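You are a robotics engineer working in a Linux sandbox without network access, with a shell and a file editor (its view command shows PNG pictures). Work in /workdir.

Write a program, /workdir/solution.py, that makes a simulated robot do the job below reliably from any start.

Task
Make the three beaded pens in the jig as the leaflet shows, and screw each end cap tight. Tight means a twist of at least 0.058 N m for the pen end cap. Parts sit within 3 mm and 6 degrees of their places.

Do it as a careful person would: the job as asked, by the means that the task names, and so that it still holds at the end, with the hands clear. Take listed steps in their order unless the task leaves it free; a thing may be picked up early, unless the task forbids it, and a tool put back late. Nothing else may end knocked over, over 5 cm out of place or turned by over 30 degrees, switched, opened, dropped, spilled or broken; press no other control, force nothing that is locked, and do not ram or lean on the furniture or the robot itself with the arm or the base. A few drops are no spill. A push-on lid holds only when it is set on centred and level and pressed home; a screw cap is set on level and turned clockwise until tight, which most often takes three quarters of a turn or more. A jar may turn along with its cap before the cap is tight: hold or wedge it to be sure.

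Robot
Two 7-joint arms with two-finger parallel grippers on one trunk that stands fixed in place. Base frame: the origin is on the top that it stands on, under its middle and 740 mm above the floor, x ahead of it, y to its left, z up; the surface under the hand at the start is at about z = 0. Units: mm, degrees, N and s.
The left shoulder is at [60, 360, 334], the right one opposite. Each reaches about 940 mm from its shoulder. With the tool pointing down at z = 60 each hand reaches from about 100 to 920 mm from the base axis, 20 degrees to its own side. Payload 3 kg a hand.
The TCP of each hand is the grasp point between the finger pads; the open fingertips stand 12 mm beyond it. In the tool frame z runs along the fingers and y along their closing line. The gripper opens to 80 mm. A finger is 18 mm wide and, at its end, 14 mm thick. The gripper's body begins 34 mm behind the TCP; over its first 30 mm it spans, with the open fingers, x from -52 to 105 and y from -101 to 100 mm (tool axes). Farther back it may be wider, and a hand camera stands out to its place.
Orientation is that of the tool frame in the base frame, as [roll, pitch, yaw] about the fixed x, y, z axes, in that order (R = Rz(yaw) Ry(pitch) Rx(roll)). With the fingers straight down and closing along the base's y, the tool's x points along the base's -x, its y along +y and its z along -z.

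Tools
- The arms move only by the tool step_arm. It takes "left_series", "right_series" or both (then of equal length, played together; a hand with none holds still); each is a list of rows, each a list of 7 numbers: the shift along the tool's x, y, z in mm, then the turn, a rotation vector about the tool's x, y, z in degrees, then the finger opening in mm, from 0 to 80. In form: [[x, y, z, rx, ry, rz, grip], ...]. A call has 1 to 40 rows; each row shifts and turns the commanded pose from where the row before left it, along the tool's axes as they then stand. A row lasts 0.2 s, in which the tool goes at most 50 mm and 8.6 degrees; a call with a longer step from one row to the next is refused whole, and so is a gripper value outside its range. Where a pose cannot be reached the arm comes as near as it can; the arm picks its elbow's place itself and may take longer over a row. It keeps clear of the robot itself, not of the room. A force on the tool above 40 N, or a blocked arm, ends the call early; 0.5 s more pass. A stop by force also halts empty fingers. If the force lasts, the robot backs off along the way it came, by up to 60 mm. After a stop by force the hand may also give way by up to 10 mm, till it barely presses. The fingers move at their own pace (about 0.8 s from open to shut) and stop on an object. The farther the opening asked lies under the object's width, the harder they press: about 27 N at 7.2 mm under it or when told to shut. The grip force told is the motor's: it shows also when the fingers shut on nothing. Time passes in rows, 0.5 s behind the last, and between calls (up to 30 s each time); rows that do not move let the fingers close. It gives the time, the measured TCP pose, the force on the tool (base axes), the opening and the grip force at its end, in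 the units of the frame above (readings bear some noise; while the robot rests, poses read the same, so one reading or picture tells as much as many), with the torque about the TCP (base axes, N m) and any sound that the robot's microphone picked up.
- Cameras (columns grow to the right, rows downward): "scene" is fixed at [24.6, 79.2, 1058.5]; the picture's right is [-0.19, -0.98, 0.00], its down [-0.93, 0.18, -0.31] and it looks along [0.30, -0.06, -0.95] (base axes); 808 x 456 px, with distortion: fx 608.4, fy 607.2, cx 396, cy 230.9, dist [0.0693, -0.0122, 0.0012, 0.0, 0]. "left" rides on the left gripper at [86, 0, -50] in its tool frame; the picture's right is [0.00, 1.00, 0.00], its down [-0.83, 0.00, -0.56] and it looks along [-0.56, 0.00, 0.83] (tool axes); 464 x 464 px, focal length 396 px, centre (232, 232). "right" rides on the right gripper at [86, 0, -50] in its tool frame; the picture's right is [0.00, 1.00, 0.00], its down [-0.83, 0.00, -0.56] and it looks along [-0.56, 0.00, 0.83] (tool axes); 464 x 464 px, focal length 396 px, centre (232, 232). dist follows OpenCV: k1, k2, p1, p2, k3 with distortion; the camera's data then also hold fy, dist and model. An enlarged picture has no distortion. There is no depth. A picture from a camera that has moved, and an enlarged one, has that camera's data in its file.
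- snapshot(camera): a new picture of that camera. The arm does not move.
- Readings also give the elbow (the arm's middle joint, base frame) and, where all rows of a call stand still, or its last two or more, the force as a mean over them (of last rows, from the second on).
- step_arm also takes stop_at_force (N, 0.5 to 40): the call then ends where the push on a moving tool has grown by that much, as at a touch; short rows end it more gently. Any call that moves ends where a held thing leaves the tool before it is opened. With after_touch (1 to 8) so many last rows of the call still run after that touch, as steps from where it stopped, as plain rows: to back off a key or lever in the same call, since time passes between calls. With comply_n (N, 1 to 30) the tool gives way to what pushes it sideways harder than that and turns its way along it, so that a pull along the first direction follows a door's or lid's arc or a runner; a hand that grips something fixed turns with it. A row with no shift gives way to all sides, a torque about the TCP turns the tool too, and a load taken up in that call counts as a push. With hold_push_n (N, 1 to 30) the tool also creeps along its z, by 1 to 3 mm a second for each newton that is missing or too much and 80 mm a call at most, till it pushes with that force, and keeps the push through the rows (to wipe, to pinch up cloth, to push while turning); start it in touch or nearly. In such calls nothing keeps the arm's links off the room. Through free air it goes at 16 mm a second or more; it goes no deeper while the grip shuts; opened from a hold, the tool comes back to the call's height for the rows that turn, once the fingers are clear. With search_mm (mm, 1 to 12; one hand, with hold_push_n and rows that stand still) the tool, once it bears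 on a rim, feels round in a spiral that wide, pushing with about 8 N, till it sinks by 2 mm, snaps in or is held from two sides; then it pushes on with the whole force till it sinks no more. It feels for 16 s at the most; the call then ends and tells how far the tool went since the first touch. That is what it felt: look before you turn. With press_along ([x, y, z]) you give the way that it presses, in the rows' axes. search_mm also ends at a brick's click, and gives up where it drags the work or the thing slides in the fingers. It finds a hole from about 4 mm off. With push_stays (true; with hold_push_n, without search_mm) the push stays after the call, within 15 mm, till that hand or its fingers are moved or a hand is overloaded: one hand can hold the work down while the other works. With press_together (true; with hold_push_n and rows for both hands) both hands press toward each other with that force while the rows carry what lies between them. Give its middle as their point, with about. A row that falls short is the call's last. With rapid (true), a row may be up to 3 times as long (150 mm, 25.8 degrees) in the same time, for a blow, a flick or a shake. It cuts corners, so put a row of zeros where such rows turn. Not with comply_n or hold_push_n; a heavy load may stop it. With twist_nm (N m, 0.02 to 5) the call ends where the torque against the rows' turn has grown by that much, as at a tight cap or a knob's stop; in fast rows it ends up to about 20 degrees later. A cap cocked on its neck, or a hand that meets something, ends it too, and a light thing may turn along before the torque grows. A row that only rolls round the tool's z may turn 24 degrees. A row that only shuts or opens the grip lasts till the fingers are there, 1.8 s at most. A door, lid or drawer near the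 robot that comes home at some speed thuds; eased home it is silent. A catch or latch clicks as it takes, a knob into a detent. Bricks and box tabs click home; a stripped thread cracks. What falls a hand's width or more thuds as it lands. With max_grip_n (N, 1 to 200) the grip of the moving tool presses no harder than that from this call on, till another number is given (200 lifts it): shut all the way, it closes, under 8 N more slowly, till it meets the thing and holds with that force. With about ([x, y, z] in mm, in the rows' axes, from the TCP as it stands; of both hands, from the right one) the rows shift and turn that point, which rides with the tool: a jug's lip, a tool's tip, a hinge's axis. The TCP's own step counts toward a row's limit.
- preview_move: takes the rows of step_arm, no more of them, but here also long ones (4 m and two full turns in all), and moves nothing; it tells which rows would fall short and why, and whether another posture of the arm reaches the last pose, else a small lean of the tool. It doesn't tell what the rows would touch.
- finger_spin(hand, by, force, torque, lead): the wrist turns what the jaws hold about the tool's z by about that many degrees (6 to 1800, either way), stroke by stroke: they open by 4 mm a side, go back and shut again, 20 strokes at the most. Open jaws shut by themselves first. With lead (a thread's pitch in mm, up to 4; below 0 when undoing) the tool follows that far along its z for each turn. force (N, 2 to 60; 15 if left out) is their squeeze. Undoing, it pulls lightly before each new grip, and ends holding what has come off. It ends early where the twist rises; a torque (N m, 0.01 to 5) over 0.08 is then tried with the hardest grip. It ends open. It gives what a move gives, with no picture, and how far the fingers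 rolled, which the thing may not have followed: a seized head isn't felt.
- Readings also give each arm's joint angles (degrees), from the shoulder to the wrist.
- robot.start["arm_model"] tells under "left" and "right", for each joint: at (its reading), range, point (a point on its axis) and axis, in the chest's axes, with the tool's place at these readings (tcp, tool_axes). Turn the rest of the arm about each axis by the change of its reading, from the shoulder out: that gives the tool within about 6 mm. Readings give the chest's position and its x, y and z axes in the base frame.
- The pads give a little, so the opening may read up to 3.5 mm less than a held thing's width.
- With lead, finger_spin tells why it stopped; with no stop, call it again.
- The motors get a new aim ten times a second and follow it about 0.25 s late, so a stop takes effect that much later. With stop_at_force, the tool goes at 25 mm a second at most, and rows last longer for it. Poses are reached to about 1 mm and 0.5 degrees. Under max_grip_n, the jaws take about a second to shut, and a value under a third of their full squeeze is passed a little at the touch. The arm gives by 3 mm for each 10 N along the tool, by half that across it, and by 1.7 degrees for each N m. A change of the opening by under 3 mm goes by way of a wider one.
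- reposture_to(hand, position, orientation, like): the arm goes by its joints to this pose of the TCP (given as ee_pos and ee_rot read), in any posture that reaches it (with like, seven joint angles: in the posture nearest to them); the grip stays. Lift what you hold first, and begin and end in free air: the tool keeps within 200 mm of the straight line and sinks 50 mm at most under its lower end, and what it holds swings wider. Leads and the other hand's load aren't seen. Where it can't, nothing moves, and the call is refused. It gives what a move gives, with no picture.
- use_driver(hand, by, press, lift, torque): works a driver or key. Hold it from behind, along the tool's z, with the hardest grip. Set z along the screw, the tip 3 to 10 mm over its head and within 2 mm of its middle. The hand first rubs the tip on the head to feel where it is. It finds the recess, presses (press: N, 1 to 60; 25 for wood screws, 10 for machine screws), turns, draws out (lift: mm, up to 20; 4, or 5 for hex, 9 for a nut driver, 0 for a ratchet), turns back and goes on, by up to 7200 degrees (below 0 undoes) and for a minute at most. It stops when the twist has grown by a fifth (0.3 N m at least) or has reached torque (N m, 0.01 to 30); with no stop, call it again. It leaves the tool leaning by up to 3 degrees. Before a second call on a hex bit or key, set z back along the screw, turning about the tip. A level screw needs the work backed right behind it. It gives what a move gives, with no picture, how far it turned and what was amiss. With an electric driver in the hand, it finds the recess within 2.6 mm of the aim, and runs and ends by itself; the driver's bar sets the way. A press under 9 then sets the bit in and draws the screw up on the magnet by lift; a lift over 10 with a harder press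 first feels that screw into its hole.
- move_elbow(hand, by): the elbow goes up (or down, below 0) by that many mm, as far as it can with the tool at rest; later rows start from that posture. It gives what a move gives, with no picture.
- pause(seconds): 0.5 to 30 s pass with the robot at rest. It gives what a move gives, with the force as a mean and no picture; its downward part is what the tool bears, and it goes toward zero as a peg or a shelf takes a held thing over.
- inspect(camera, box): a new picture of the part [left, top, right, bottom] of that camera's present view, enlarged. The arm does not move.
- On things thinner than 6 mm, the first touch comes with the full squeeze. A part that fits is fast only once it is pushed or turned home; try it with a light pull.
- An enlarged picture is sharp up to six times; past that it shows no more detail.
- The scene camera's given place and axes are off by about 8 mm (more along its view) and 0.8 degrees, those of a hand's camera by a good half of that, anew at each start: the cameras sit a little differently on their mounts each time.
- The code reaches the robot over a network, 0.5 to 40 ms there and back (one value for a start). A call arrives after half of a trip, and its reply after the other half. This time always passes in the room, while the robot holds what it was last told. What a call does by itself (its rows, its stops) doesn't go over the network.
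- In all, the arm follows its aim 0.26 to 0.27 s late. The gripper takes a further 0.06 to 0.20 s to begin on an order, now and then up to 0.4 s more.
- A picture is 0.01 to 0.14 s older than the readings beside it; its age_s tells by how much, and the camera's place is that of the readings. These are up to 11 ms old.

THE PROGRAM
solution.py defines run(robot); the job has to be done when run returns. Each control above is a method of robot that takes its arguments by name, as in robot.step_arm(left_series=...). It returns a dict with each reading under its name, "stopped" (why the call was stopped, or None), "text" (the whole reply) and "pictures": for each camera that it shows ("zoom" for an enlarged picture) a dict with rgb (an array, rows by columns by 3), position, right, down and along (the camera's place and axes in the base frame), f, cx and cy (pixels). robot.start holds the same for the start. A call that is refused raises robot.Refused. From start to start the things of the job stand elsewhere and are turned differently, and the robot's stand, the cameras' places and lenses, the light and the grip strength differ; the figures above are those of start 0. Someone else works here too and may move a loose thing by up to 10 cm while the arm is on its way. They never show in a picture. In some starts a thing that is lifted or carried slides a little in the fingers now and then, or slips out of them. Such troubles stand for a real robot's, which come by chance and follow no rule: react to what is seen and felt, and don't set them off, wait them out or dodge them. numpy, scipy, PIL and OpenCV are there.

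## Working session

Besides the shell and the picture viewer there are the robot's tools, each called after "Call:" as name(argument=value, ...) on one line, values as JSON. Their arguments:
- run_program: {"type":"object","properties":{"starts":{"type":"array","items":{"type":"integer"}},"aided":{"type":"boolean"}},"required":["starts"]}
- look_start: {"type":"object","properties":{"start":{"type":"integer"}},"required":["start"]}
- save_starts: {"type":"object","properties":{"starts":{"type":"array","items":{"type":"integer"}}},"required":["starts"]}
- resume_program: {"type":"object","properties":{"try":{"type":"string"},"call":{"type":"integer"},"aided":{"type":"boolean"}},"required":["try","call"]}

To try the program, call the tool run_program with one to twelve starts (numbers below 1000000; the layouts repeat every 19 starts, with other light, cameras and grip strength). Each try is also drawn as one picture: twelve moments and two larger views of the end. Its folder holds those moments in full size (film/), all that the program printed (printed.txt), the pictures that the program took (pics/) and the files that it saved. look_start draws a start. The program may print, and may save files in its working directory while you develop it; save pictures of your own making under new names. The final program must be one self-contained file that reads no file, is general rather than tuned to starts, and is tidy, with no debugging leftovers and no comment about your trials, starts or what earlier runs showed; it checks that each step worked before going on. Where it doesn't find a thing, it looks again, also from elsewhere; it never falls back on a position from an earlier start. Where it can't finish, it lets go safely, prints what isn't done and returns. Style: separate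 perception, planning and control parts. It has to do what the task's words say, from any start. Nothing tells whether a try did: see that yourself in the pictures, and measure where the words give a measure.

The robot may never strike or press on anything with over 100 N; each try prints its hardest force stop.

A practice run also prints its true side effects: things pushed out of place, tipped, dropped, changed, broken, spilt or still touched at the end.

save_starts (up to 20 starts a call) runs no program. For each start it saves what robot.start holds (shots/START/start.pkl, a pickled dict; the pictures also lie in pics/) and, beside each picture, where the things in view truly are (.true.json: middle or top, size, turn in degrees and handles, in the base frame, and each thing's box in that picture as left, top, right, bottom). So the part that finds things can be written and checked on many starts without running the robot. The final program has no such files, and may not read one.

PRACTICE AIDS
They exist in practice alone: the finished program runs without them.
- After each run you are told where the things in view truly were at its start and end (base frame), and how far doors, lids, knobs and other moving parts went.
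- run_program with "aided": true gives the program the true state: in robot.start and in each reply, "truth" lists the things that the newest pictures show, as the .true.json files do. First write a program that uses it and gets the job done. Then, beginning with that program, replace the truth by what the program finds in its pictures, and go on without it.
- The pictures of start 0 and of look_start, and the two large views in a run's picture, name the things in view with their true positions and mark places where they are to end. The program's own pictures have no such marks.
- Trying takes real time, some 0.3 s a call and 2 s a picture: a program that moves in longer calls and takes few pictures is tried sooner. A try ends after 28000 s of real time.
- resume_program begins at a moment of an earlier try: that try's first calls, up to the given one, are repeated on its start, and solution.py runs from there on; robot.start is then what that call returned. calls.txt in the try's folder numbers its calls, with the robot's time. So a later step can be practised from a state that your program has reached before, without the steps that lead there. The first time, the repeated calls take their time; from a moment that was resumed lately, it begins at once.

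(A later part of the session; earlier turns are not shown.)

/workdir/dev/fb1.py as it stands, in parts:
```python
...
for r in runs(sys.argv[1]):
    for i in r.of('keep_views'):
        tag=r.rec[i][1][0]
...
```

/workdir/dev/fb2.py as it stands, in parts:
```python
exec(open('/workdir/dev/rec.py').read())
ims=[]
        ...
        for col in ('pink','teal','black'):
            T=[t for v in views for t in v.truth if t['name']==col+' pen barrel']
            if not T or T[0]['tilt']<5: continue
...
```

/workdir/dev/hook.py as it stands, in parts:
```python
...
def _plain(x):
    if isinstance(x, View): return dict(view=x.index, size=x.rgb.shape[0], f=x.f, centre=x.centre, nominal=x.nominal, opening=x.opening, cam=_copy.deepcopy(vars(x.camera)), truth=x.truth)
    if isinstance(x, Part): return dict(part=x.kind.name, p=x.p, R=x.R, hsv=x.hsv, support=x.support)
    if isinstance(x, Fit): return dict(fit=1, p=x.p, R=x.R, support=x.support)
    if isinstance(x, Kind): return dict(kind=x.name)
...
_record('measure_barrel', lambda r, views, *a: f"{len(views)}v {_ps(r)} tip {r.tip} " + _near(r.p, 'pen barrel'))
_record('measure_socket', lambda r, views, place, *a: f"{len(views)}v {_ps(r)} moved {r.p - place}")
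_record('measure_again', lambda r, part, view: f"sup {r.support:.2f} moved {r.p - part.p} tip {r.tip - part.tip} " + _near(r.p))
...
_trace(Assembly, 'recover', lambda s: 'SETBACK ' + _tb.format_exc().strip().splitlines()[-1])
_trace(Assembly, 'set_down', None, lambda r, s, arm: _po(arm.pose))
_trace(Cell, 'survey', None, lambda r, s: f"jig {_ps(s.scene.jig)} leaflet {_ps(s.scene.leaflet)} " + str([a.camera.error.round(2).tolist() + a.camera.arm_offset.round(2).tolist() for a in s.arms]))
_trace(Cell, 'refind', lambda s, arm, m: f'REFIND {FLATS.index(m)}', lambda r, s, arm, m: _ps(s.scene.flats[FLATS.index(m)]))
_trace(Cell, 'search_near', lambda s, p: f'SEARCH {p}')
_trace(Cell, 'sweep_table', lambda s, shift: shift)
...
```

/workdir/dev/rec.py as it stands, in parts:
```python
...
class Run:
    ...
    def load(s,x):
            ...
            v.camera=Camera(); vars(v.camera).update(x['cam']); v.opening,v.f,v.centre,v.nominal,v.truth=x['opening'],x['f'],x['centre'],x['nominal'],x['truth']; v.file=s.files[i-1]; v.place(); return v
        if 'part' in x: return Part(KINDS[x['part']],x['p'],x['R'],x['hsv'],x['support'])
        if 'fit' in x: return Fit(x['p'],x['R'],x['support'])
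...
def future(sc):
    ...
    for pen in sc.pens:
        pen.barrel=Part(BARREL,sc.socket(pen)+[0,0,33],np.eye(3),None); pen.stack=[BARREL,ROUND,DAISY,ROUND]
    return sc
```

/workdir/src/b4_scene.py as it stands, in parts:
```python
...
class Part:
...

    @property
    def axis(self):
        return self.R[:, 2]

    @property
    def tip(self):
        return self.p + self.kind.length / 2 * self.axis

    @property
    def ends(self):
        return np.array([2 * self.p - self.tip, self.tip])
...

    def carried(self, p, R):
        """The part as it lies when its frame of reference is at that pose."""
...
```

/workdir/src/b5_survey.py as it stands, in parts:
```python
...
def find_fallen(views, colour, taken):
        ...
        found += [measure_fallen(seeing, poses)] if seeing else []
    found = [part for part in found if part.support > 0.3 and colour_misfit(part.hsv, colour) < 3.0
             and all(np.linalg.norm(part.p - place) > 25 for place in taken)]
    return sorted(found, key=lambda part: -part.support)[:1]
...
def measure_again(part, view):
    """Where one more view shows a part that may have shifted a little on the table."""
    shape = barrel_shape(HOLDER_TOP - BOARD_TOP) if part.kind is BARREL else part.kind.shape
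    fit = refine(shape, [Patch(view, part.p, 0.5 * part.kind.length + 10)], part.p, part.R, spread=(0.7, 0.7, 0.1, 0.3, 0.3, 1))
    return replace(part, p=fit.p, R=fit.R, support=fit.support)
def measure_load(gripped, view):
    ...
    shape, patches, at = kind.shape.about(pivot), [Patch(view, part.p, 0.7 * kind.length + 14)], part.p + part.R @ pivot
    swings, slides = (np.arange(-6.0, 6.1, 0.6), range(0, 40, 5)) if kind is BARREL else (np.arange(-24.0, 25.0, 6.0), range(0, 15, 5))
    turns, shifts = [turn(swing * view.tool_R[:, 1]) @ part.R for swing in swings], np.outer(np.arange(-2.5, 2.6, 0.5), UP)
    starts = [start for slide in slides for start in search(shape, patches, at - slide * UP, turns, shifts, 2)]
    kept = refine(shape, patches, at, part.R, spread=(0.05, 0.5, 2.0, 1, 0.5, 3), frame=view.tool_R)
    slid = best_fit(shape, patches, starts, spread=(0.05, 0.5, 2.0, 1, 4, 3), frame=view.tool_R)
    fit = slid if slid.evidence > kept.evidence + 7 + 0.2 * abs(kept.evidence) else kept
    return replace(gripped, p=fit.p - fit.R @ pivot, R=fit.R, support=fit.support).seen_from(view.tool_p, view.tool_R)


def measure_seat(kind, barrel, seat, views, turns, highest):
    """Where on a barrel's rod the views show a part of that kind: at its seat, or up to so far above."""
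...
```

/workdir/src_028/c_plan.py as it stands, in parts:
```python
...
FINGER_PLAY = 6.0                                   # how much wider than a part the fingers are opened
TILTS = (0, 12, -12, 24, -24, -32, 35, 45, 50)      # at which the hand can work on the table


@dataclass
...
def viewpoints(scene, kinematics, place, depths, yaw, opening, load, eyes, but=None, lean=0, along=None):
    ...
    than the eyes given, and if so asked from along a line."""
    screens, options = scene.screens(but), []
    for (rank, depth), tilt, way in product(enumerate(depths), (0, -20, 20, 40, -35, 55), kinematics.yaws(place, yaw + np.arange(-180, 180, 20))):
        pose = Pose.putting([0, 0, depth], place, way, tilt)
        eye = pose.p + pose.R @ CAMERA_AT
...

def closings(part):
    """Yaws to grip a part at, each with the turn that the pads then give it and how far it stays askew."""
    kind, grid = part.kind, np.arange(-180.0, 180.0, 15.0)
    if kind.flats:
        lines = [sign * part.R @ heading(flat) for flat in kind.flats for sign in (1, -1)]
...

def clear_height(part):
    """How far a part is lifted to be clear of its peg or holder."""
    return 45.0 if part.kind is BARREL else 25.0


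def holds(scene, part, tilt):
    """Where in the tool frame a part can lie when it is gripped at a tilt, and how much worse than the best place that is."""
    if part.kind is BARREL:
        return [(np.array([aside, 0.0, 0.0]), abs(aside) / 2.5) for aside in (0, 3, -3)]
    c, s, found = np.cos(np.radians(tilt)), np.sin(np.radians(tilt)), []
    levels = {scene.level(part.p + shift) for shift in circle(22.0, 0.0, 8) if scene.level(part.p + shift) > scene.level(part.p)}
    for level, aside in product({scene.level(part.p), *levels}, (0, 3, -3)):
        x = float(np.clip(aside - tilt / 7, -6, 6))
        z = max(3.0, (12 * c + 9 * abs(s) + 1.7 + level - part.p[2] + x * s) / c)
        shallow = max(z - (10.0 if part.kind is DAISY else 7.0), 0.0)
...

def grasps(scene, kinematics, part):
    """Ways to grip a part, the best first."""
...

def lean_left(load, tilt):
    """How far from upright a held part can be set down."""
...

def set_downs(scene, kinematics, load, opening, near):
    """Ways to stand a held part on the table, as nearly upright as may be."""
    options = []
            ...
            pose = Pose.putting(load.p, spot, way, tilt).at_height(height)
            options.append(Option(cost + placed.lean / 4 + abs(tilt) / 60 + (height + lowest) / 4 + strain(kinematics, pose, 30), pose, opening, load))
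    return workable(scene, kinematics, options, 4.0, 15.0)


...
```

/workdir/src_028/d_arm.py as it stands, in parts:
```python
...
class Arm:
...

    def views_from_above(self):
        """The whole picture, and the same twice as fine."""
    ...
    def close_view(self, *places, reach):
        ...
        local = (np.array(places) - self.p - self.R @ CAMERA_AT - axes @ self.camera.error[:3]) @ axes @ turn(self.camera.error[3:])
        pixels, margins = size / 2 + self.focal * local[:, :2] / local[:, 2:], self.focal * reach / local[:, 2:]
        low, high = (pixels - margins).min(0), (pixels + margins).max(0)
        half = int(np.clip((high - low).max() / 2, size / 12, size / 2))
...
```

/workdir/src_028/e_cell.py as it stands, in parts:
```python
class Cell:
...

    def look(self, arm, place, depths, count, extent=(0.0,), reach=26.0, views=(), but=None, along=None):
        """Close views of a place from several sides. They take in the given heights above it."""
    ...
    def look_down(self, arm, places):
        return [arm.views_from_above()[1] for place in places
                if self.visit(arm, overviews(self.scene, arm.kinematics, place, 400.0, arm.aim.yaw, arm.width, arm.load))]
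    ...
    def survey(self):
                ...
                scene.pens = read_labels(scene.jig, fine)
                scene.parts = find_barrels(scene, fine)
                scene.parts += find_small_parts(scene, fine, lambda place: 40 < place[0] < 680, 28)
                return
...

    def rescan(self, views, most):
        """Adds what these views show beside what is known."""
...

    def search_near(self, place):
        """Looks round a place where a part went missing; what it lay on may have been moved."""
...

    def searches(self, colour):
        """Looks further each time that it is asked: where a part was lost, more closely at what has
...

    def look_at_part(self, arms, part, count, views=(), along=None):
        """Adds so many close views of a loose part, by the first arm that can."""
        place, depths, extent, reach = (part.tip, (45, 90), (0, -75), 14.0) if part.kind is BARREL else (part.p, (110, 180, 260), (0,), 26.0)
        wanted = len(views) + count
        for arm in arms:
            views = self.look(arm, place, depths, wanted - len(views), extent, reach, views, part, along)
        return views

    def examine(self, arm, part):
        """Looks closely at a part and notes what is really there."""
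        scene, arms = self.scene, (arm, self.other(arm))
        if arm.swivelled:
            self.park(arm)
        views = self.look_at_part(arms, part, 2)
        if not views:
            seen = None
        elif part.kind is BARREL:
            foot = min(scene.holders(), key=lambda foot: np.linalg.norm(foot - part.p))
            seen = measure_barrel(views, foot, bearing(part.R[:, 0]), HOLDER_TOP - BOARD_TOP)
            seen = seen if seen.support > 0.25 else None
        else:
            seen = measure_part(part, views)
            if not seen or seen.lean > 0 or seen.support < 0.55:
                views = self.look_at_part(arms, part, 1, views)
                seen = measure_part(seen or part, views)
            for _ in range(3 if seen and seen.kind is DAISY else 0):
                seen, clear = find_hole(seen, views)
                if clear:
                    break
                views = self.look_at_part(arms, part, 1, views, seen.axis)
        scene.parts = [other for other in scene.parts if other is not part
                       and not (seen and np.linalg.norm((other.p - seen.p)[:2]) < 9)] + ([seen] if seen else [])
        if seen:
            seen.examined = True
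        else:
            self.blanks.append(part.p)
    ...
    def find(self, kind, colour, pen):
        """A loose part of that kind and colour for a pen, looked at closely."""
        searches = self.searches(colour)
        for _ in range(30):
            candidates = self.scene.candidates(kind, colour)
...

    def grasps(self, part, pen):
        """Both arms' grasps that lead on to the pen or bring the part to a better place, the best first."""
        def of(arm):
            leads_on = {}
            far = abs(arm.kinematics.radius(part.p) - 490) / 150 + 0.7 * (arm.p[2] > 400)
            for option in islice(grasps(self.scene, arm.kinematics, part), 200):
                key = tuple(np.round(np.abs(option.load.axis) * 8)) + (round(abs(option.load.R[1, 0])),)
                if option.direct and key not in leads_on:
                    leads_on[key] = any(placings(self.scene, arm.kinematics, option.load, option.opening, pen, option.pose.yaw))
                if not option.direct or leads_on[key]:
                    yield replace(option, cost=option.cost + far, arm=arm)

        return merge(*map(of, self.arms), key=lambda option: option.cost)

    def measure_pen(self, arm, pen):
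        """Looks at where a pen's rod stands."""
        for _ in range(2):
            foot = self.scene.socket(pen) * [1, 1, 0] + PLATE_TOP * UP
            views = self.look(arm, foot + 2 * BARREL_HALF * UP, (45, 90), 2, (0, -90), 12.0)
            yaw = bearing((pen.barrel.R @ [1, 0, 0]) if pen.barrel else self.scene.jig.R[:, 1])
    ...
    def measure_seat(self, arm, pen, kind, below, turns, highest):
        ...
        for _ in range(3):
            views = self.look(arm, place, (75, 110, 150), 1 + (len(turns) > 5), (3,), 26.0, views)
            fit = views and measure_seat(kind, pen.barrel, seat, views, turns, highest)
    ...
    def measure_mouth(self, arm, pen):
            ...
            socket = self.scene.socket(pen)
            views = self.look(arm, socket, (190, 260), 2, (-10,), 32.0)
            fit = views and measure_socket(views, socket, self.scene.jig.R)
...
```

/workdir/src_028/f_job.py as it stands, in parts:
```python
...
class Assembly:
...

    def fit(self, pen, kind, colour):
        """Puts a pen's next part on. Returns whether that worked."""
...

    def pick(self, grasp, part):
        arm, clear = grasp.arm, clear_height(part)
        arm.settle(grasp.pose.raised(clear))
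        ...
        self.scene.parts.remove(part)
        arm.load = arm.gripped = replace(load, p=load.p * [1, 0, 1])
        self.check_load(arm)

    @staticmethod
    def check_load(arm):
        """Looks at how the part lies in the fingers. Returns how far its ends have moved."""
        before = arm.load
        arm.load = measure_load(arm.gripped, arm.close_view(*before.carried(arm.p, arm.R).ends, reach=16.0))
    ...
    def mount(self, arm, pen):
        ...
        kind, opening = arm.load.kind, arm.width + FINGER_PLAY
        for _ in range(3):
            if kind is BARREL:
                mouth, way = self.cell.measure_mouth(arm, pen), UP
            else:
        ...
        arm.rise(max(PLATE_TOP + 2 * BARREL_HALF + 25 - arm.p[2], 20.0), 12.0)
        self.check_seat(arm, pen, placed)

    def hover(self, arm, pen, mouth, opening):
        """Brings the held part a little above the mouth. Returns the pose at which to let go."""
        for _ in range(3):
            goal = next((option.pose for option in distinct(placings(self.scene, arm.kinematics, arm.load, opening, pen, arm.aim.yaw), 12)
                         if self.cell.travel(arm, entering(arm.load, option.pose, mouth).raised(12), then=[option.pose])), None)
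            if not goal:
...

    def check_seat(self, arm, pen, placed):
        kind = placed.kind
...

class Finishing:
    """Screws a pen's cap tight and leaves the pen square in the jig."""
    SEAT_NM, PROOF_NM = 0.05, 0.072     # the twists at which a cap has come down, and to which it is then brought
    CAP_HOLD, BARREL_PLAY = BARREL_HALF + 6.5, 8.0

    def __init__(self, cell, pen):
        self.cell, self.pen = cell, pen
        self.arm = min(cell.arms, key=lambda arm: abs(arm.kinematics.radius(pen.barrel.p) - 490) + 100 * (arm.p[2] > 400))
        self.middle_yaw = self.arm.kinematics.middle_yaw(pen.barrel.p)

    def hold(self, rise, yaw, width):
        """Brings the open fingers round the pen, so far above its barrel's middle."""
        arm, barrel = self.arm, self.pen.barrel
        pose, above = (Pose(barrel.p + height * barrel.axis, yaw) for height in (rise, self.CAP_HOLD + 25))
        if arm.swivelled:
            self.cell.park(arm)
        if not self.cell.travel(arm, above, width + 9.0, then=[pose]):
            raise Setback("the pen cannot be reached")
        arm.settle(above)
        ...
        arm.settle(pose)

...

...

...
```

View /workdir/tmp/fb0.png

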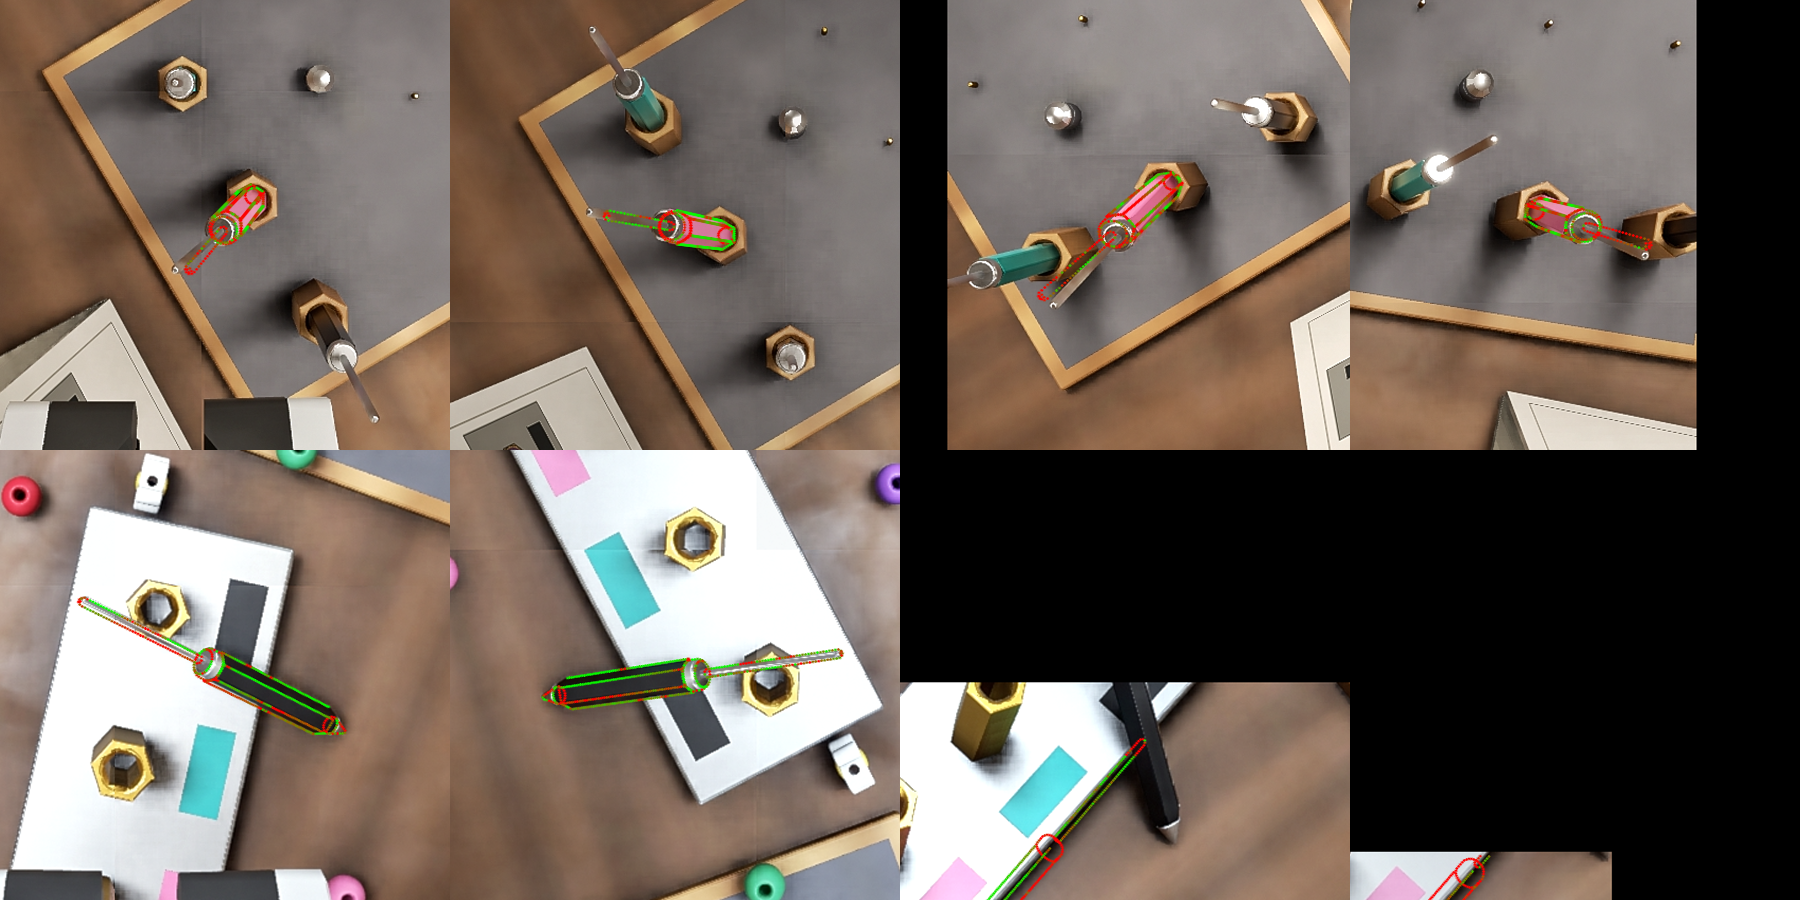

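```bash
cd /workdir; python3 - <<'E'
import sys; sys.path.insert(0,'/workdir/dev')
from ed import *
sub('b5','''    found = [part for part in found if part.support > 0.3 and colour_misfit(part.hsv, colour) < 3.0
             and all(''','''    found = [part for part in found if part.support > 0.3 and colour_misfit(part.hsv, colour) < 3.0 and part.p[2] > -10
             and all(''')
sub('b4','''    def carried(self, p, R):''','''    @property
    def unrest(self):
        """How far it is from the way it rests on the table."""
        return abs(90 - self.lean) if self.kind is BARREL else self.lean

    @property
    def shape(self):
        return barrel_shape(self.sunk) if self.sunk else self.kind.shape

    def carried(self, p, R):''')
sub('b5','''    shape = barrel_shape(HOLDER_TOP - BOARD_TOP) if part.kind is BARREL else part.kind.shape
    fit = refine(shape, [Patch(view, part.p, 0.5''','''    fit = refine(part.shape, [Patch(view, part.p, 0.5''')
sub('c','''TILTS = (0, 12, -12, 24, -24, -32, 35, 45, 50)      # at which the hand can work on the table
''','''TILTS = (0, 12, -12, 24, -24, -32, 35, 45, 50)      # at which the hand can work on the table
COARSE, FINE = (15.0, TILTS), (5.0, range(-32, 51, 4))                  # the step of the yaws, and the tilts, to try
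''')
sub('c','''def closings(part):''','''def closings(part, step):''')
sub('c','''np.arange(-180.0, 180.0, 15.0)
    if kind.flats''','''np.arange(-180.0, 180.0, step)
    if kind.flats''')
redef('c','def clear_height','''
def clear_height(part):
    """How far a part is lifted to be clear of its peg or holder."""
    return 45.0 if part.kind is BARREL else 25.0


def grip_places(part):
    """Where a part can be gripped, each with its surface there: a barrel by its rod, or by its body if it has fallen."""
    points = part.kind.shape.points
    if part.kind is not BARREL:
        return [(part.p, points)]
    return [(part.p + along * part.axis, points[np.abs(points[:, 2] - along) < 30] if along < 0 else circle(1.5, along))
            for along in ((41.0,) if part.sunk else (41.0, 58.0, 24.0, -5.0, -40.0))]
''')
redef('c','def holds','''
def holds(scene, kind, place, tilt):
    """Where in the tool frame a part's place can lie when it is gripped at a tilt, and how much worse than the best that is."""
    c, s, found = np.cos(np.radians(tilt)), np.sin(np.radians(tilt)), []
    levels = {scene.level(place + shift) for shift in circle(22.0, 0.0, 8) if scene.level(place + shift) > scene.level(place)}
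    for level, aside in product({scene.level(place), *levels}, (0, 3, -3)):
        x = float(np.clip(aside - tilt / 7, -6, 6))
        z = max(3.0, (12 * c + 9 * abs(s) + 1.7 + level - place[2] + x * s) / c)
        shallow = max(z - (10.0 if kind is DAISY else 7.0), 0.0)
        if shallow < (3.5 if kind is BARREL else 7.5):
            found.append((np.array([x, 0.0, z]), abs(aside) / 2.5 + z / 20 + min(shallow ** 2 / 2, 1.5 * shallow)))
    return found


def fouls_hand(load):
    """Whether a held part would touch the hand's body."""
    balls = balls_of(load)
    return (np.linalg.norm(balls[:, None, :3] - HAND[:, :3], axis=2) < HAND[:, 3] + 2.0).any()
''')
redef('c','def grasps(','''
def grasps(scene, kinematics, part, yaw_step, tilts):
    """Ways to grip a part, the best first."""
    options, kind = [], part.kind
    for rank, (place, surface) in enumerate(grip_places(part)):
        places = [(tilt, *hold) for tilt in tilts for hold in holds(scene, kind, place, tilt)]
        for yaw, squaring, askew in closings(part, yaw_step):
            squared = replace(part, p=place + squaring @ (part.p - place), R=squaring @ part.R, sunk=0.0)
            width = 2 * np.abs(surface @ squared.R.T @ heading(yaw + 90)).max()
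            for way, (tilt, point, poor) in product(kinematics.yaws(place, [yaw]), places):
                pose = Pose.putting(point, place, way, tilt)
                cost = rank / 2 + abs(tilt) / 20 + poor + strain(kinematics, pose, clear_height(part)) + (kind is DAISY and width > 15) / 2
                load = squared.seen_from(pose.p, pose.R)
                if np.isfinite(cost) and not (kind is BARREL and fouls_hand(load)):
                    upright = [abs(tilt) for tilt in upright_tilts(load) if askew < 6 and poor < 4.5 and (kind is not CAP or abs(tilt) < 20)]
                    if upright:
                        options.append(Option(cost + askew / 2 + upright[0] / 25 + 2 * (kind is CAP and upright[0] > 5), pose, width + FINGER_PLAY, load))
                    if not part.sunk:
                        options.append(Option(cost + 9 + min(askew, 8) / 2 + least_unrest(load) / 8, pose, width + FINGER_PLAY, load, direct=False))
    return workable(scene, kinematics, options, 0.8, 5.0, but=part)
''')
redef('c','def lean_left','''
def least_unrest(load):
    """How far from resting a held part can be set down."""
    rises = tool_axes(np.zeros(len(TILTS)), np.array(TILTS))[:, 2] @ load.axis
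    if load.kind is BARREL:
        return float(np.degrees(np.arcsin(min(np.abs(rises).min(), 1.0))))
    return float(np.degrees(np.arccos(min((np.abs(rises) if load.kind.reversible else rises).max(), 1.0))))
''')
E
cat > dev/fb3.py <<'E'
exec(open('/workdir/dev/rec.py').read())
import sys,os
cases=[]
if not os.path.exists('/workdir/tmp/fallen.pkl'):
    for r in runs('028_*'):
        for i in r.of('keep_views'):
            tag=r.rec[i][1][0]
            if 'outs' in tag: continue
            (tag,views),_,_=r.get(i); F=find_fallen(views,tag,[])
            T=[t for v in views for t in v.truth if t['name']==tag+' pen barrel']
            if F:
                q=F[0]; R=q.R
                if T[0]['tilt']==90: R=turn_onto(q.axis,q.axis*[1,1,0])@R
                p=np.array(T[0]['centre'],float); p[2]=5.5 if p[2]==6 else 13.5 if p[2]==14 else p[2]
                cases.append((r.dir,tag,p,R))
    pickle.dump(cases,open('/workdir/tmp/fallen.pkl','wb'))
cases=pickle.load(open('/workdir/tmp/fallen.pkl','rb'))
for d,tag,p,R in cases[int(sys.argv[1])::2]:
    r=Run(d); sc=scene_of(r); sc.parts=[q for q in sc.parts if not(q.kind is BARREL and colour_misfit(q.hsv,tag)<3)]
    for q in sc.parts:
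        if q.kind is BARREL: q.sunk=30
    k=BARREL.colours.index(tag)
    for pen in sc.pens:
        if BARREL.colours.index(pen.colour)<k:
            pen.barrel=Part(BARREL,sc.socket(pen)+[0,0,33],np.eye(3),None,sunk=36); pen.stack=[BARREL]
            sc.parts=[q for q in sc.parts if not(q.kind is BARREL and colour_misfit(q.hsv,pen.colour)<3)]
    part=Part(BARREL,p,R,None,0.7); sc.parts.append(part); pen=next(pen for pen in sc.pens if pen.colour==tag)
    out=[]; t0=time.time()
    for how in (COARSE,FINE):
        for kin in kins(int(d[-2:])):
            G=list(islice(grasps(sc,kin,part,*how),60))
            D=next((g for g in G if g.direct and any(placings(sc,kin,g.load,g.opening,pen,g.pose.yaw))),None)
            P=D and next(placings(sc,kin,D.load,D.opening,pen,D.pose.yaw))
            out.append(f"{len(G)}"+(f" D c{D.cost:.1f} t{D.pose.tilt:.0f} at{-D.load.p@D.load.axis:.0f} ->t{P.pose.tilt:.0f}" if D else ''))
        if out[-1]!='0' or out[-2]!='0': break
    print(d[-2:],tag,p,round(part.lean),out,'%.0fs'%(time.time()-t0),flush=True)
E
timeout 570 python3 dev/fb3.py 0 > tmp/a.txt 2>&1 & sleep 200; timeout 370 python3 dev/fb3.py 1 > tmp/b.txt 2>&1; wait; sort tmp/a.txt tmp/b.txt
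```

```text
67 black [ 224.  -254.     5.5] 90 ['18', '0'] 2s
67 pink [ 341.  -261.     5.5] 90 ['16', '6'] 4s
67 teal [ 233.  -204.     5.5] 90 ['1', '0'] 3s
68 black [ 326.  -159.     5.5] 90 ['0', '0', '60', '60'] 21s
68 pink [431.  -28.    5.5] 90 ['0', '0', '60', '60'] 15s
69 pink [ 299.  -175.    13.5] 90 ['60 D c7.7 t12 at38 ->t-78', '60'] 3s
70 black [ 415.  -146.     5.5] 90 ['27', '23'] 4s
70 pink [ 378. -214.   15.] 89 ['25 D c8.2 t0 at-5 ->t89', '25 D c10.7 t0 at-2 ->t89'] 7s
70 teal [ 428.  -138.     5.5] 90 ['0', '0', '34', '33'] 29s
71 black [ 365.  -251.    13.5] 90 ['60 D c7.3 t0 at58 ->t-90', '60 D c6.2 t0 at58 ->t90'] 3s
71 pink [ 339. -109.   20.] 79 ['60 D c7.9 t0 at62 ->t79', '56 D c9.9 t12 at60 ->t-67'] 7s
71 teal [ 287.  -160.    13.5] 90 ['60 D c4.8 t0 at24 ->t90', '60'] 3s
72 black [394.   -8.    5.5] 93 ['12', '12'] 2s
72 pink [469.   21.    5.5] 90 ['0', '0', '2', '2'] 20s
73 black [ 428. -281.   15.] 81 ['0', '0', '0', '0'] 32s
73 pink [ 305. -260.    8.] 88 ['18', '0'] 4s
73 teal [ 429.  -181.     5.5] 90 ['0', '0', '38', '33'] 27s
74 black [ 377. -238.   44.] 90 ['60 D c4.4 t-24 at39 ->t66', '60 D c3.8 t0 at41 ->t-90'] 4s
74 pink [ 419.  -170.     5.5] 90 ['25', '21'] 4s
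```

```bash
cd /workdir; python3 - <<'E'
import sys; sys.path.insert(0,'/workdir/dev')
from ed import *
# ---- planning
sub('c','''            options.append(Option(cost + placed.lean / 4 + abs(tilt) / 60 + (height + lowest) / 4 + strain(kinematics, pose, 30), pose, opening, load))
    return workable(scene, kinematics, options, 4.0, 15.0)
''','''            options.append(Option(cost + placed.unrest / 4 + abs(tilt) / 60 + (height + lowest) / 4 + strain(kinematics, pose, 30), pose, opening, load))
    return workable(scene, kinematics, options, 4.0, 15.0, **(dict(load=load, least_floor=-3.0) if load.kind is BARREL else {}))
''')
sub('c','''    """Ways to stand a held part on the table, as nearly upright as may be."""''','''    """Ways to put a held part on the table, as nearly at rest as may be."""''')
sub('c','''    screens, options = scene.screens(but), []
''','''    screens, options = scene.screens(but), []
    aside = 70.0 if load and load.kind is BARREL and load.p[0] > 10 else 0.0        # to see past a barrel that lies before the camera
''')
sub('c','''        pose = Pose.putting([0, 0, depth], place, way, tilt)''','''        pose = Pose.putting([0, aside, depth], place, way, tilt)''')
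sub('c','''def set_downs(''','''def shut_in(scene, arms, parts):
    """Those of the parts that none of the arms could grip once the pens stand."""
    barrels = [Part(BARREL, scene.socket(pen) * [1, 1, 0] + (PLATE_TOP + BARREL_HALF) * UP, np.eye(3), None, sunk=1.0) for pen in scene.pens]
    later = replace(scene, parts=[part for part in scene.parts if part.kind is not BARREL],
                    pens=[replace(pen, stack=[BARREL, ROUND, DAISY, ROUND, CAP], barrel=barrel) for pen, barrel in zip(scene.pens, barrels)])
    return [part for part in parts if not any(any(grasps(later, kinematics, part, *COARSE)) for kinematics in arms)]


def set_downs(''')
# ---- perception
sub('b5','''    swings, slides = (np.arange(-6.0, 6.1, 0.6), range(0, 40, 5)) if kind is BARREL else (np.arange(-24.0, 25.0, 6.0), range(0, 15, 5))
    turns, shifts = [turn(swing * view.tool_R[:, 1]) @ part.R for swing in swings], np.outer(np.arange(-2.5, 2.6, 0.5), UP)
    starts = [start for slide in slides for start in search(shape, patches, at - slide * UP, turns, shifts, 2)]
    kept = refine(shape, patches, at, part.R, spread=(0.05, 0.5, 2.0, 1, 0.5, 3), frame=view.tool_R)
''','''    kept = refine(shape, patches, at, part.R, spread=(0.05, 0.5, 2.0, 1, 0.5, 3), frame=view.tool_R)
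    swings, slides = np.arange(-24.0, 25.0, 6.0), range(0, 15, 5)
    if kind is BARREL:
        swings, slides = (np.arange(-6.0, 6.1, 0.6), range(0, 40, 5)) if part.lean < 10 else (np.arange(-90.0, 90.1, 0.9), range(0, 10, 5))
    turns, shifts = [turn(swing * view.tool_R[:, 1]) @ part.R for swing in swings], np.outer(np.arange(-2.5, 2.6, 0.5), UP)
    starts = [start for slide in slides for start in search(shape, patches, at - slide * UP, turns, shifts, 2)]
''')
# ---- arm
sub('d','''        pixels, margins = size / 2 + self.focal * local[:, :2] / local[:, 2:], self.focal * reach / local[:, 2:]
''','''        scales = self.focal / np.maximum(local[:, 2:], 20.0)
        pixels, margins = size / 2 + scales * local[:, :2], scales * reach
''')
sub('d','''    def views_from_above(self):''','''    def fine_views(self):''')
# ---- cell
sub('e','views_from_above()','fine_views()',0)
sub('e','''                scene.parts = find_barrels(scene, fine)
''','''                scene.parts = find_barrels(fine, scene.holes()[:len(HOLDERS_AT)])
''')
redef('e','def rescan','''
    def rescan(self, views, kind, colour, most):
        """Adds what these views show beside what is known: barrels or small parts, whichever is missed."""
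        scene = self.scene

        def is_new(place):
            return all(np.linalg.norm((place - other)[:2]) > 9 for other in [part.p for part in scene.parts] + self.blanks)

        if kind is BARREL:
            scene.parts += [part for part in find_barrels(views, scene.holes()) if is_new(part.p) and part.support > 0.3]
            scene.parts += find_fallen(views, colour, [part.p for part in scene.parts + [pen.barrel for pen in scene.pens] if part and part.kind is BARREL])
        else:
            scene.parts += [part for part in find_small_parts(scene, views, is_new, most) if is_new(part.p)]
''')
redef('e','def search_near','''
    def look_round(self, place):
        """Views round a place where a part went missing; what it lay on may have been moved."""
        arm = self.arms_for(place)[0]
        views = self.look_down(arm, place * [1, 1, 0] + np.array([[-30, 60, 0], [50, 0, 0], [-30, -60, 0]]))
        for model, fit in zip(FLATS, self.scene.flats):
            if views and is_gone(model, fit, views):
                self.refind(arm, model)
        return views
''')
redef('e','def searches','''
    def searches(self, kind, colour):
        """Looks further each time that it is asked: where a part was lost, more closely at what it
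        may be taken for, all over the table and along its edges."""
        for shift in (None, (0, 0, 0), (35, -45, 0), (-35, 45, 0)):
            if shift:
                fine = self.sweep_table(shift)[1]
                self.scene.parts = [part for part in self.scene.parts if part.sure]
                self.rescan(fine, kind, colour, 40)
                self.blanks = []
                yield
            for _ in range(2):
                if self.lost_at is not None:
                    place, self.lost_at = self.lost_at, None
                    self.rescan(self.look_round(place), kind, colour, 10)
                    yield
            for part in self.scene.lookalikes(kind, colour)[:4]:
                self.examine(self.arms_for(part.p)[0], part)
                yield
            for arm in self.arms if shift else ():
                self.rescan(self.look_down(arm, np.add(self.OUTSKIRTS, shift) * [1, arm.side, 1]), kind, colour, 15)
                yield
''')
redef('e','def look_at_part','''
    def look_at_part(self, arms, part, count, views=(), along=None):
        """Adds so many close views of a loose part, by the first arm that can."""
        if part.sunk:
            places, depths, reach = [part.tip, part.tip - 75 * UP], (45, 90), 14.0
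        else:
            places, depths, reach = [part.p, *part.ends][:1 + 2 * (part.kind is BARREL)], (110, 180, 260), 26.0
        wanted = len(views) + count
        for arm in arms:
            views = self.look(arm, places, depths, wanted - len(views), reach, views, part, along)
        return views

    def examine_barrel(self, arms, part):
        views = self.look_at_part(arms, part, 2 if part.sunk else 3)
        if views and part.sunk:
            foot, _, depth = min(self.scene.holes(), key=lambda hole: np.linalg.norm(hole[0] - part.p))
            seen = measure_barrel(views, foot, bearing(part.R[:, 0]), depth)
            return seen if seen.support > 0.3 else None
        colour = min(BARREL.colours, key=lambda name: colour_misfit(part.hsv, name))
        seen = views and [measure_fallen(views, [(part.p, part.R)]), *find_fallen(views, colour, [])]
        return max((one for one in seen if one.support > 0.3 and np.linalg.norm(one.p - part.p) < 60), key=lambda one: one.support, default=None)

    def examine_small_part(self, arms, part):
        views = self.look_at_part(arms, part, 2)
        seen = views and measure_part(part, views)
        if views and (not seen or seen.lean > 0 or seen.support < 0.55):
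            views = self.look_at_part(arms, part, 1, views)
            seen = measure_part(seen or part, views)
        for _ in range(3 if seen and seen.kind is DAISY else 0):
            seen, clear = find_hole(seen, views)
            if clear:
                break
            views = self.look_at_part(arms, part, 1, views, seen.axis)
        return seen or None
''')
redef('e','def examine(','''
    def examine(self, arm, part):
        """Looks closely at a part and notes what is really there."""
        scene = self.scene
        if arm.swivelled:
            self.park(arm)
        seen = (self.examine_barrel if part.kind is BARREL else self.examine_small_part)((arm, self.other(arm)), part)
        scene.parts = [other for other in scene.parts if other is not part
                       and not (seen and np.linalg.norm((other.p - seen.p)[:2]) < 9)] + ([seen] if seen else [])
        if seen:
            seen.examined = True
        else:
            self.blanks.append(part.p)
            self.lost_at = part.p if part.sure else self.lost_at
        return seen
''')
redef('e','def look(','''
    def look(self, arm, places, depths, count, reach, views=(), but=None, along=None):
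        """Close views from several sides, aimed at the first of some places."""
        views = list(views)
        for _ in range(count):
            eyes = [view.eye for view in views]
            if self.visit(arm, viewpoints(self.scene, arm.kinematics, places[0], depths, arm.aim.yaw, arm.width, arm.load, eyes, but, along=along)):
                views.append(arm.close_view(*places, reach=reach))
        return views
''')
sub('e','''        searches = self.searches(colour)
        for _ in range(30):''','''        searches = self.searches(kind, colour)
        for _ in range(50):''')
redef('e','def grasps','''
    def grasps(self, part, pen):
        """Both arms' grasps that lead on to the pen, if one is given, or bring the part to a better place; the best first."""
        def of(arm, how):
            leads_on = {}
            far = abs(arm.kinematics.radius(part.p) - 490) / 150 + 0.7 * (arm.p[2] > 400)
            for option in islice(grasps(self.scene, arm.kinematics, part, *how), 300):
                key = (*np.round(np.abs(option.load.axis) * 8), round(abs(option.load.R[1, 0])), round(option.load.p @ option.load.axis / 15))
                if pen and option.direct and key not in leads_on:
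                    leads_on[key] = any(placings(self.scene, arm.kinematics, option.load, option.opening, pen, option.pose.yaw))
                if not option.direct or leads_on.get(key):
                    yield replace(option, cost=option.cost + far, arm=arm)

        for how in (COARSE, FINE):
            yield from merge(*(of(arm, how) for arm in self.arms), key=lambda option: option.cost)
''')
sub('e','''            views = self.look(arm, foot + 2 * BARREL_HALF * UP, (45, 90), 2, (0, -90), 12.0)''','''            views = self.look(arm, foot + np.outer([2 * BARREL_HALF, 48], UP), (45, 90), 2, 12.0)''')
sub('e','''            views = self.look(arm, place, (75, 110, 150), 1 + (len(turns) > 5), (3,), 26.0, views)''','''            views = self.look(arm, [place, place + 6 * UP], (75, 110, 150), 1 + (len(turns) > 5), 24.0, views)''')
sub('e','''            views = self.look(arm, socket, (190, 260), 2, (-10,), 32.0)''','''            views = self.look(arm, [socket, socket - 20 * UP], (190, 260), 2, 28.0)''')
E
grep -n "key = " src/e_cell.py
```

```text
241:                key = (*np.round(np.abs(option.load.axis) * 8), round(abs(option.load.R[1, 0])), round(option.load.p @ option.load.axis / 15))
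```

```bash
cd /workdir; python3 - <<'E'
import sys; sys.path.insert(0,'/workdir/dev')
from ed import *
sub('e','''                key = (*np.round(np.abs(option.load.axis) * 8), round(abs(option.load.R[1, 0])), round(option.load.p @ option.load.axis / 15))
                if pen and option.direct and key not in leads_on:
                    leads_on[key] = any(placings(self.scene, arm.kinematics, option.load, option.opening, pen, option.pose.yaw))
''','''                load = option.load
                key = (*np.round(np.divide(upright_tilts(load), 6)), round(abs(load.R[1, 0])), round(load.p @ load.axis / 15))
                if pen and option.direct and key not in leads_on:
                    leads_on[key] = any(placings(self.scene, arm.kinematics, load, option.opening, pen, option.pose.yaw))
''')
redef('f','def fit(','''
    def make_room(self, wanted):
        """Moves aside the parts that could not be gripped once the pens stand."""
        parts = {part: None for kind, colour in wanted for part in self.scene.candidates(kind, colour) if part.sure and kind is not BARREL}
        for part in shut_in(self.scene, [arm.kinematics for arm in self.cell.arms], parts):
            try:
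                seen = self.cell.examine(self.cell.arms_for(part.p)[0], part)
                if seen:
                    self.set_down(self.take(seen, None, []).arm)
            except Setback as setback:
                print(f"making room: {setback}")
                self.recover()

    def fit(self, pen, kind, colour):
        """Puts a pen's next part on. Returns whether that worked."""
        failed = []
        for _ in range(12):
            try:
                if self.fell_on(pen, kind):
                    return True
                part = self.cell.find(kind, colour, pen)
                if not part:
                    return False
                grasp = self.take(part, pen, failed)
                if grasp.direct:
                    self.mount(grasp.arm, pen)
                    return True
                self.set_down(grasp.arm)
            except Setback as setback:
                print(f"{colour} {kind.name}: {setback}")
                self.recover()
        return False

    def fell_on(self, pen, kind):
        """Whether a part that was lost over its pen has come to sit on it."""
        lost_at = self.cell.lost_at
        if kind is BARREL or lost_at is None or np.linalg.norm((lost_at - pen.barrel.p)[:2]) > 30:
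            return False
        arm = self.cell.arms_for(lost_at)[0]
        self.cell.measure_pen(arm, pen)
        if not self.is_seated(arm, pen, kind, spun([np.eye(3)], np.arange(0.0, kind.period or 1.0, 6.0))):
            return False
        self.cell.lost_at = None
        pen.stack.append(kind)
        return True
''')
sub('f','''    def pick(self, grasp, part):
''','''    def take(self, part, pen, failed):
        """Picks a part up, and notes the grasp if that fails. Returns the grasp."""
        grasp = self.approach(part, pen, failed)
        failed.append(grasp.pose)
        self.pick(grasp, part)
        failed.pop()
        return grasp

    def pick(self, grasp, part):
''')
sub('f','''        arm.load = arm.gripped = replace(load, p=load.p * [1, 0, 1])
        self.check_load(arm)
''','''        arm.load = arm.gripped = replace(load, p=load.p * [1, 0, 1])
        if self.check_load(arm) > 18 and part.sunk:
            arm.feel(-clear * UP, TOUCH_N, 2.0)
            arm.release(grasp.opening)
            self.scene.parts.append(part)
            raise Setback("it slid in the fingers")
''')
sub('f','''        for _ in range(3):
            if kind is BARREL:
                mouth, way''','''        for roll in (0, 20, 20, 20):
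            if kind is BARREL:
                arm.gripped = replace(arm.gripped, R=arm.gripped.R @ turn(roll * UP))
                mouth, way''')
sub('f','''        self.check_seat(arm, pen, placed)
''','''        if kind is BARREL:
            self.cell.measure_pen(arm, pen)
        elif not self.is_seated(arm, pen, kind, spun([placed.R], (-12, -6, 0, 6, 12) if kind.period else (0,))):
            self.cell.lost_at = pen.barrel.p
            raise Setback("it is not seen on its pen")
        pen.stack.append(kind)
''')
redef('f','def check_seat','''
    def is_seated(self, arm, pen, kind, turns):
        fit = self.cell.measure_seat(arm, pen, kind, None, turns, 12.0)
        return fit and abs(fit.p[2]) < (5.0 if kind is CAP else 3.0)
''')
sub('f','''        """Brings the held part a little above the mouth. Returns the pose at which to let go."""
''','''        """Brings the held part above the mouth, by more than it may slide on the way. Returns the pose at which to let go."""
        above = 40.0 if arm.load.kind is BARREL else 14.0
''')
sub('f','''mouth).raised(12), then''','''mouth).raised(above), then''')
s=open('src/f_job.py').read()
s=s[:s.index('class Finishing:')]+'''class Finishing:
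    """Works on a pen in its socket: sets its beads square and screws its cap tight."""
    SEAT_NM, PROOF_NM = 0.05, 0.072     # the twists at which a cap has come down, and to which it is then brought
    CAP_HOLD, BARREL_PLAY = BARREL_HALF + 8.5, 8.0

    def __init__(self, cell, pen):
        self.cell, self.pen = cell, pen
        self.arm = min(cell.arms, key=lambda arm: abs(arm.kinematics.radius(pen.barrel.p) - 490) + 100 * (arm.p[2] > 400))
        self.middle_yaw = self.arm.kinematics.middle_yaw(pen.barrel.p)

    def hold(self, rise, yaw, width):
        """Brings the open fingers round the pen, so far above its barrel's middle."""
        arm = self.arm
        if arm.swivelled:
            self.cell.park(arm)
        self.cell.measure_pen(arm, self.pen)
        pose, above = (Pose(self.pen.barrel.p + height * self.pen.barrel.axis, yaw) for height in (rise, self.CAP_HOLD + 25))
        if not self.cell.travel(arm, above, width + 9.0, then=[pose]):
            raise Setback("the pen cannot be reached")
        arm.settle(above)
        if not arm.feel(pose.p - above.p, 5.0, 4.0) and arm.p[2] > pose.p[2] + 2.5:
            raise Setback("the fingers met something")
        arm.settle(pose)

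    def hold_cap(self, yaw):
        self.hold(self.CAP_HOLD, self.middle_yaw + yaw, 2 * CAP.radius)

    def leave(self):
        self.arm.release(self.arm.width + 9.0 * (self.arm.opening == 0))
        self.arm.rise(self.pen.barrel.p[2] + self.CAP_HOLD + 35 - self.arm.p[2])

    def skew(self):
        """How far the pen's bead that is not round, if it has one, is turned against the jig."""
        for index, kind in enumerate(self.pen.stack):
            fit = kind.flats and self.cell.measure_seat(self.arm, self.pen, kind, index, spun([np.eye(3)], np.arange(0.0, kind.period, 5.0)), 2.0)
            if fit:
                return wrap(bearing(fit.R[:, 0]) - bearing(self.cell.scene.jig.R[:, 0]), kind.period)
        return None

    def true_bead(self):
        """Turns the top bead, which is not round, in line with the jig if it is not."""
        kind = self.pen.stack[-1]
        for _ in range(3):
            skew = self.skew()
            if skew is None or abs(skew) < 6:
                return
            end = self.middle_yaw - skew / 2
            end += wrap(bearing(self.cell.scene.jig.R[:, 0]) + kind.flats[-1] - 90 - end, kind.period)
            self.hold(self.pen.seat(kind, -1) + 10.5, end + skew, 2 * kind.radius)
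            self.arm.grip(10.0)
            self.arm.roll_about(np.zeros(3), -skew)
            self.leave()

    def spin_down(self):
        """Spins the cap a turn at a time, with the fingers kept off the bead below it. Returns whether the twist rose."""
        self.hold_cap(120.0)
        height = self.arm.p[2]
        for _ in range(9):
            if self.arm.spin(300, 20.0, self.SEAT_NM, 0.7):
                return True
            self.arm.settle(self.arm.aim.at_height(height), 0.2)
        return False

    def screw_down(self):
        """Runs the cap down its thread, and backs it off again if it binds too high."""
        seated = self.spin_down()
        self.leave()
        self.cell.measure_pen(self.arm, self.pen)
        fit = self.cell.measure_seat(self.arm, self.pen, CAP, None, [np.eye(3)], 12.0)
        if not fit:
            self.pen.stack.remove(CAP)
            self.cell.lost_at = self.pen.barrel.p
            raise Dropped("it is no longer on its pen")
        if seated and fit.p[2] > 1.6:
            self.hold_cap(-120.0)
            self.arm.spin(-200, 20.0, 0.08, -0.7)
            self.leave()
        if not seated or fit.p[2] > 1.6:
            raise Setback("it does not run down its thread")

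    def prove(self):
        """Twists the cap in strokes too short for the barrel to turn over in its socket, till two have met the twist."""
        arm, met = self.arm, 0
        self.hold_cap(70.0)
        for _ in range(7):
            arm.grip(200.0)
            met += arm.wrench(22.0, self.PROOF_NM)
            arm.roll_about(np.zeros(3), 6.0)
            if met == 2:
                return
            arm.release(2 * CAP.radius + 9.0)
        raise Setback("it does not take the twist")

    def true_up(self, skew):
        """Turns the gripped pen to the end of its play in the socket, then back till barrel and bead are equally
        near their places, and stands it upright. The skew is the bead's at that end."""
        arm, barrel = self.arm, self.pen.barrel
        arm.wrench(16.0, 0.02)
        against_barrel = 0.0 if skew is None else np.clip(skew + self.BARREL_PLAY, -10.0, 10.0)
        arm.roll_about(np.zeros(3), self.BARREL_PLAY + 0.5 - against_barrel / 2)
        arm.settle(replace(arm.aim, p=barrel.p - (BARREL_HALF - barrel.sunk / 2) * barrel.axis).at_height(arm.p[2]))
        self.leave()
        self.cell.measure_pen(arm, self.pen)
        if self.pen.barrel.lean > 3.0 or self.pen.barrel.p[2] > PLATE_TOP + BARREL_HALF + 2:
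            raise Setback("the pen does not stand straight in its socket")


def straighten(assembly, pen):
    try:
        Finishing(assembly.cell, pen).true_bead()
    except Setback as setback:
        print(f"the {pen.colour} pen's {pen.stack[-1].name}: {setback}")
        assembly.recover()


def tighten(assembly, pen):
    """Finishes a capped pen. Returns whether its cap is tight."""
    tight, skew = False, None
    for _ in range(4):
        finishing = Finishing(assembly.cell, pen)
        try:
            if CAP not in pen.stack and not assembly.fit(pen, CAP, "chrome"):
                break
            if not tight:
                finishing.screw_down()
                skew = finishing.skew()
            finishing.prove()
            tight = True
            finishing.true_up(skew)
            break
        except Setback as setback:
            print(f"the {pen.colour} pen's cap: {setback}")
            assembly.recover()
    return tight


def run(robot):
    cell = Cell(robot)
    assembly, undone = Assembly(cell), []
    try:
        cell.survey()
        for arm in cell.arms[::-1]:
            cell.calibrate_near(arm)
        assembly.make_room(sum(LEAFLET_STEPS, ()))
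        pens = sorted(cell.scene.pens, key=lambda pen: BARREL.colours.index(pen.colour))
        for count, step in enumerate(LEAFLET_STEPS):
            for pen, (kind, colour) in zip(pens, step):
                if len(pen.stack) < count or not assembly.fit(pen, kind, colour):
                    undone.append(f"the {colour} {kind.name} is not on the {pen.colour} pen")
                elif kind.flats:
                    straighten(assembly, pen)
                elif kind is CAP and not tighten(assembly, pen):
                    undone.append(f"the {pen.colour} pen's cap is not proved tight")
    except Setback as setback:
        undone.append(f"the pens are not finished, as {setback}")
        assembly.recover()
    for arm in cell.arms:
        cell.park(arm)
    print("Not done: " + "; ".join(undone) if undone else "The three pens are made and their caps are tight.")
'''
open('src/f_job.py','w').write(s)
h=open('dev/hook.py').read()
h=h.replace("_trace(Cell, 'search_near'","_trace(Cell, 'look_round'")
h=h.replace("support=x.support)\n    if isinstance(x, Fit)","support=x.support, sunk=x.sunk)\n    if isinstance(x, Fit)")
h=h.replace("_record('measure_socket'","_record('find_fallen', lambda r, views, colour, taken: f\"{len(views)}v {colour} \" + ' '.join(_ps(q) + _near(q.p, 'pen barrel') for q in r))\n_record('measure_socket'")
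h=h.replace("_trace(Assembly, 'set_down'","_trace(Assembly, 'make_room', lambda s, w: '====', lambda r, s, w: f'cpu {_time.process_time():.0f}')\n_trace(Finishing, 'skew', None, lambda r, s: f'{r} ' + _jig() + ' ' + _stack(s.pen.barrel.p))\n_trace(Assembly, 'set_down'")
open('dev/hook.py','w').write(h)
r=open('dev/rec.py').read()
r=r.replace("x['hsv'],x['support'])","x['hsv'],x['support'],x.get('sunk',0.0))").replace("np.eye(3),None); pen.stack","np.eye(3),None,sunk=36); pen.stack")
open('dev/rec.py','w').write(r)
E
cat > dev/xp3.py <<'E'
def _xrun(robot):
    cell = Cell(robot); assembly = Assembly(cell); scene = cell.scene
    cell.survey()
    rng = np.random.default_rng(int(abs(scene.jig.p[0]) * 1000))
    pens = sorted(scene.pens, key=lambda pen: BARREL.colours.index(pen.colour))
    for arm in cell.arms[::-1]: cell.calibrate_near(arm)
    assembly.make_room(sum(LEAFLET_STEPS, ()))
    shares = [rng.uniform(0.3, 0.8), rng.uniform(0.8, 1.1), rng.uniform(0.0, 0.3)]; rng.shuffle(shares)
    for k, pen in enumerate(pens):
        try:
            part = cell.find(BARREL, pen.colour, pen)
            grasp = assembly.take(part, pen, []); arm = grasp.arm
            at = part.p + shares[k] * (scene.socket(pen) - part.p) + rng.normal(0, 8, 3)
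            cell.travel(arm, Pose(np.append(at[:2], rng.uniform(180, 250)), arm.aim.yaw, rng.choice([0, 0, 20])))
            arm.release(20.0); arm.call('pause', seconds=2.0); cell.lost_at = arm.p
            _say('XP DROP', at)
        except Setback as s: _say('XP', s); assembly.recover()
        ok = assembly.fit(pen, BARREL, pen.colour)
        _say('XP RESULT', pen.colour, ok)
    for arm in cell.arms: cell.park(arm)
_run = _xrun
E
python3 build.py hook xp3; python3 -m pyflakes solution.py 2>/dev/null | head
```

```text
2582 lines
```

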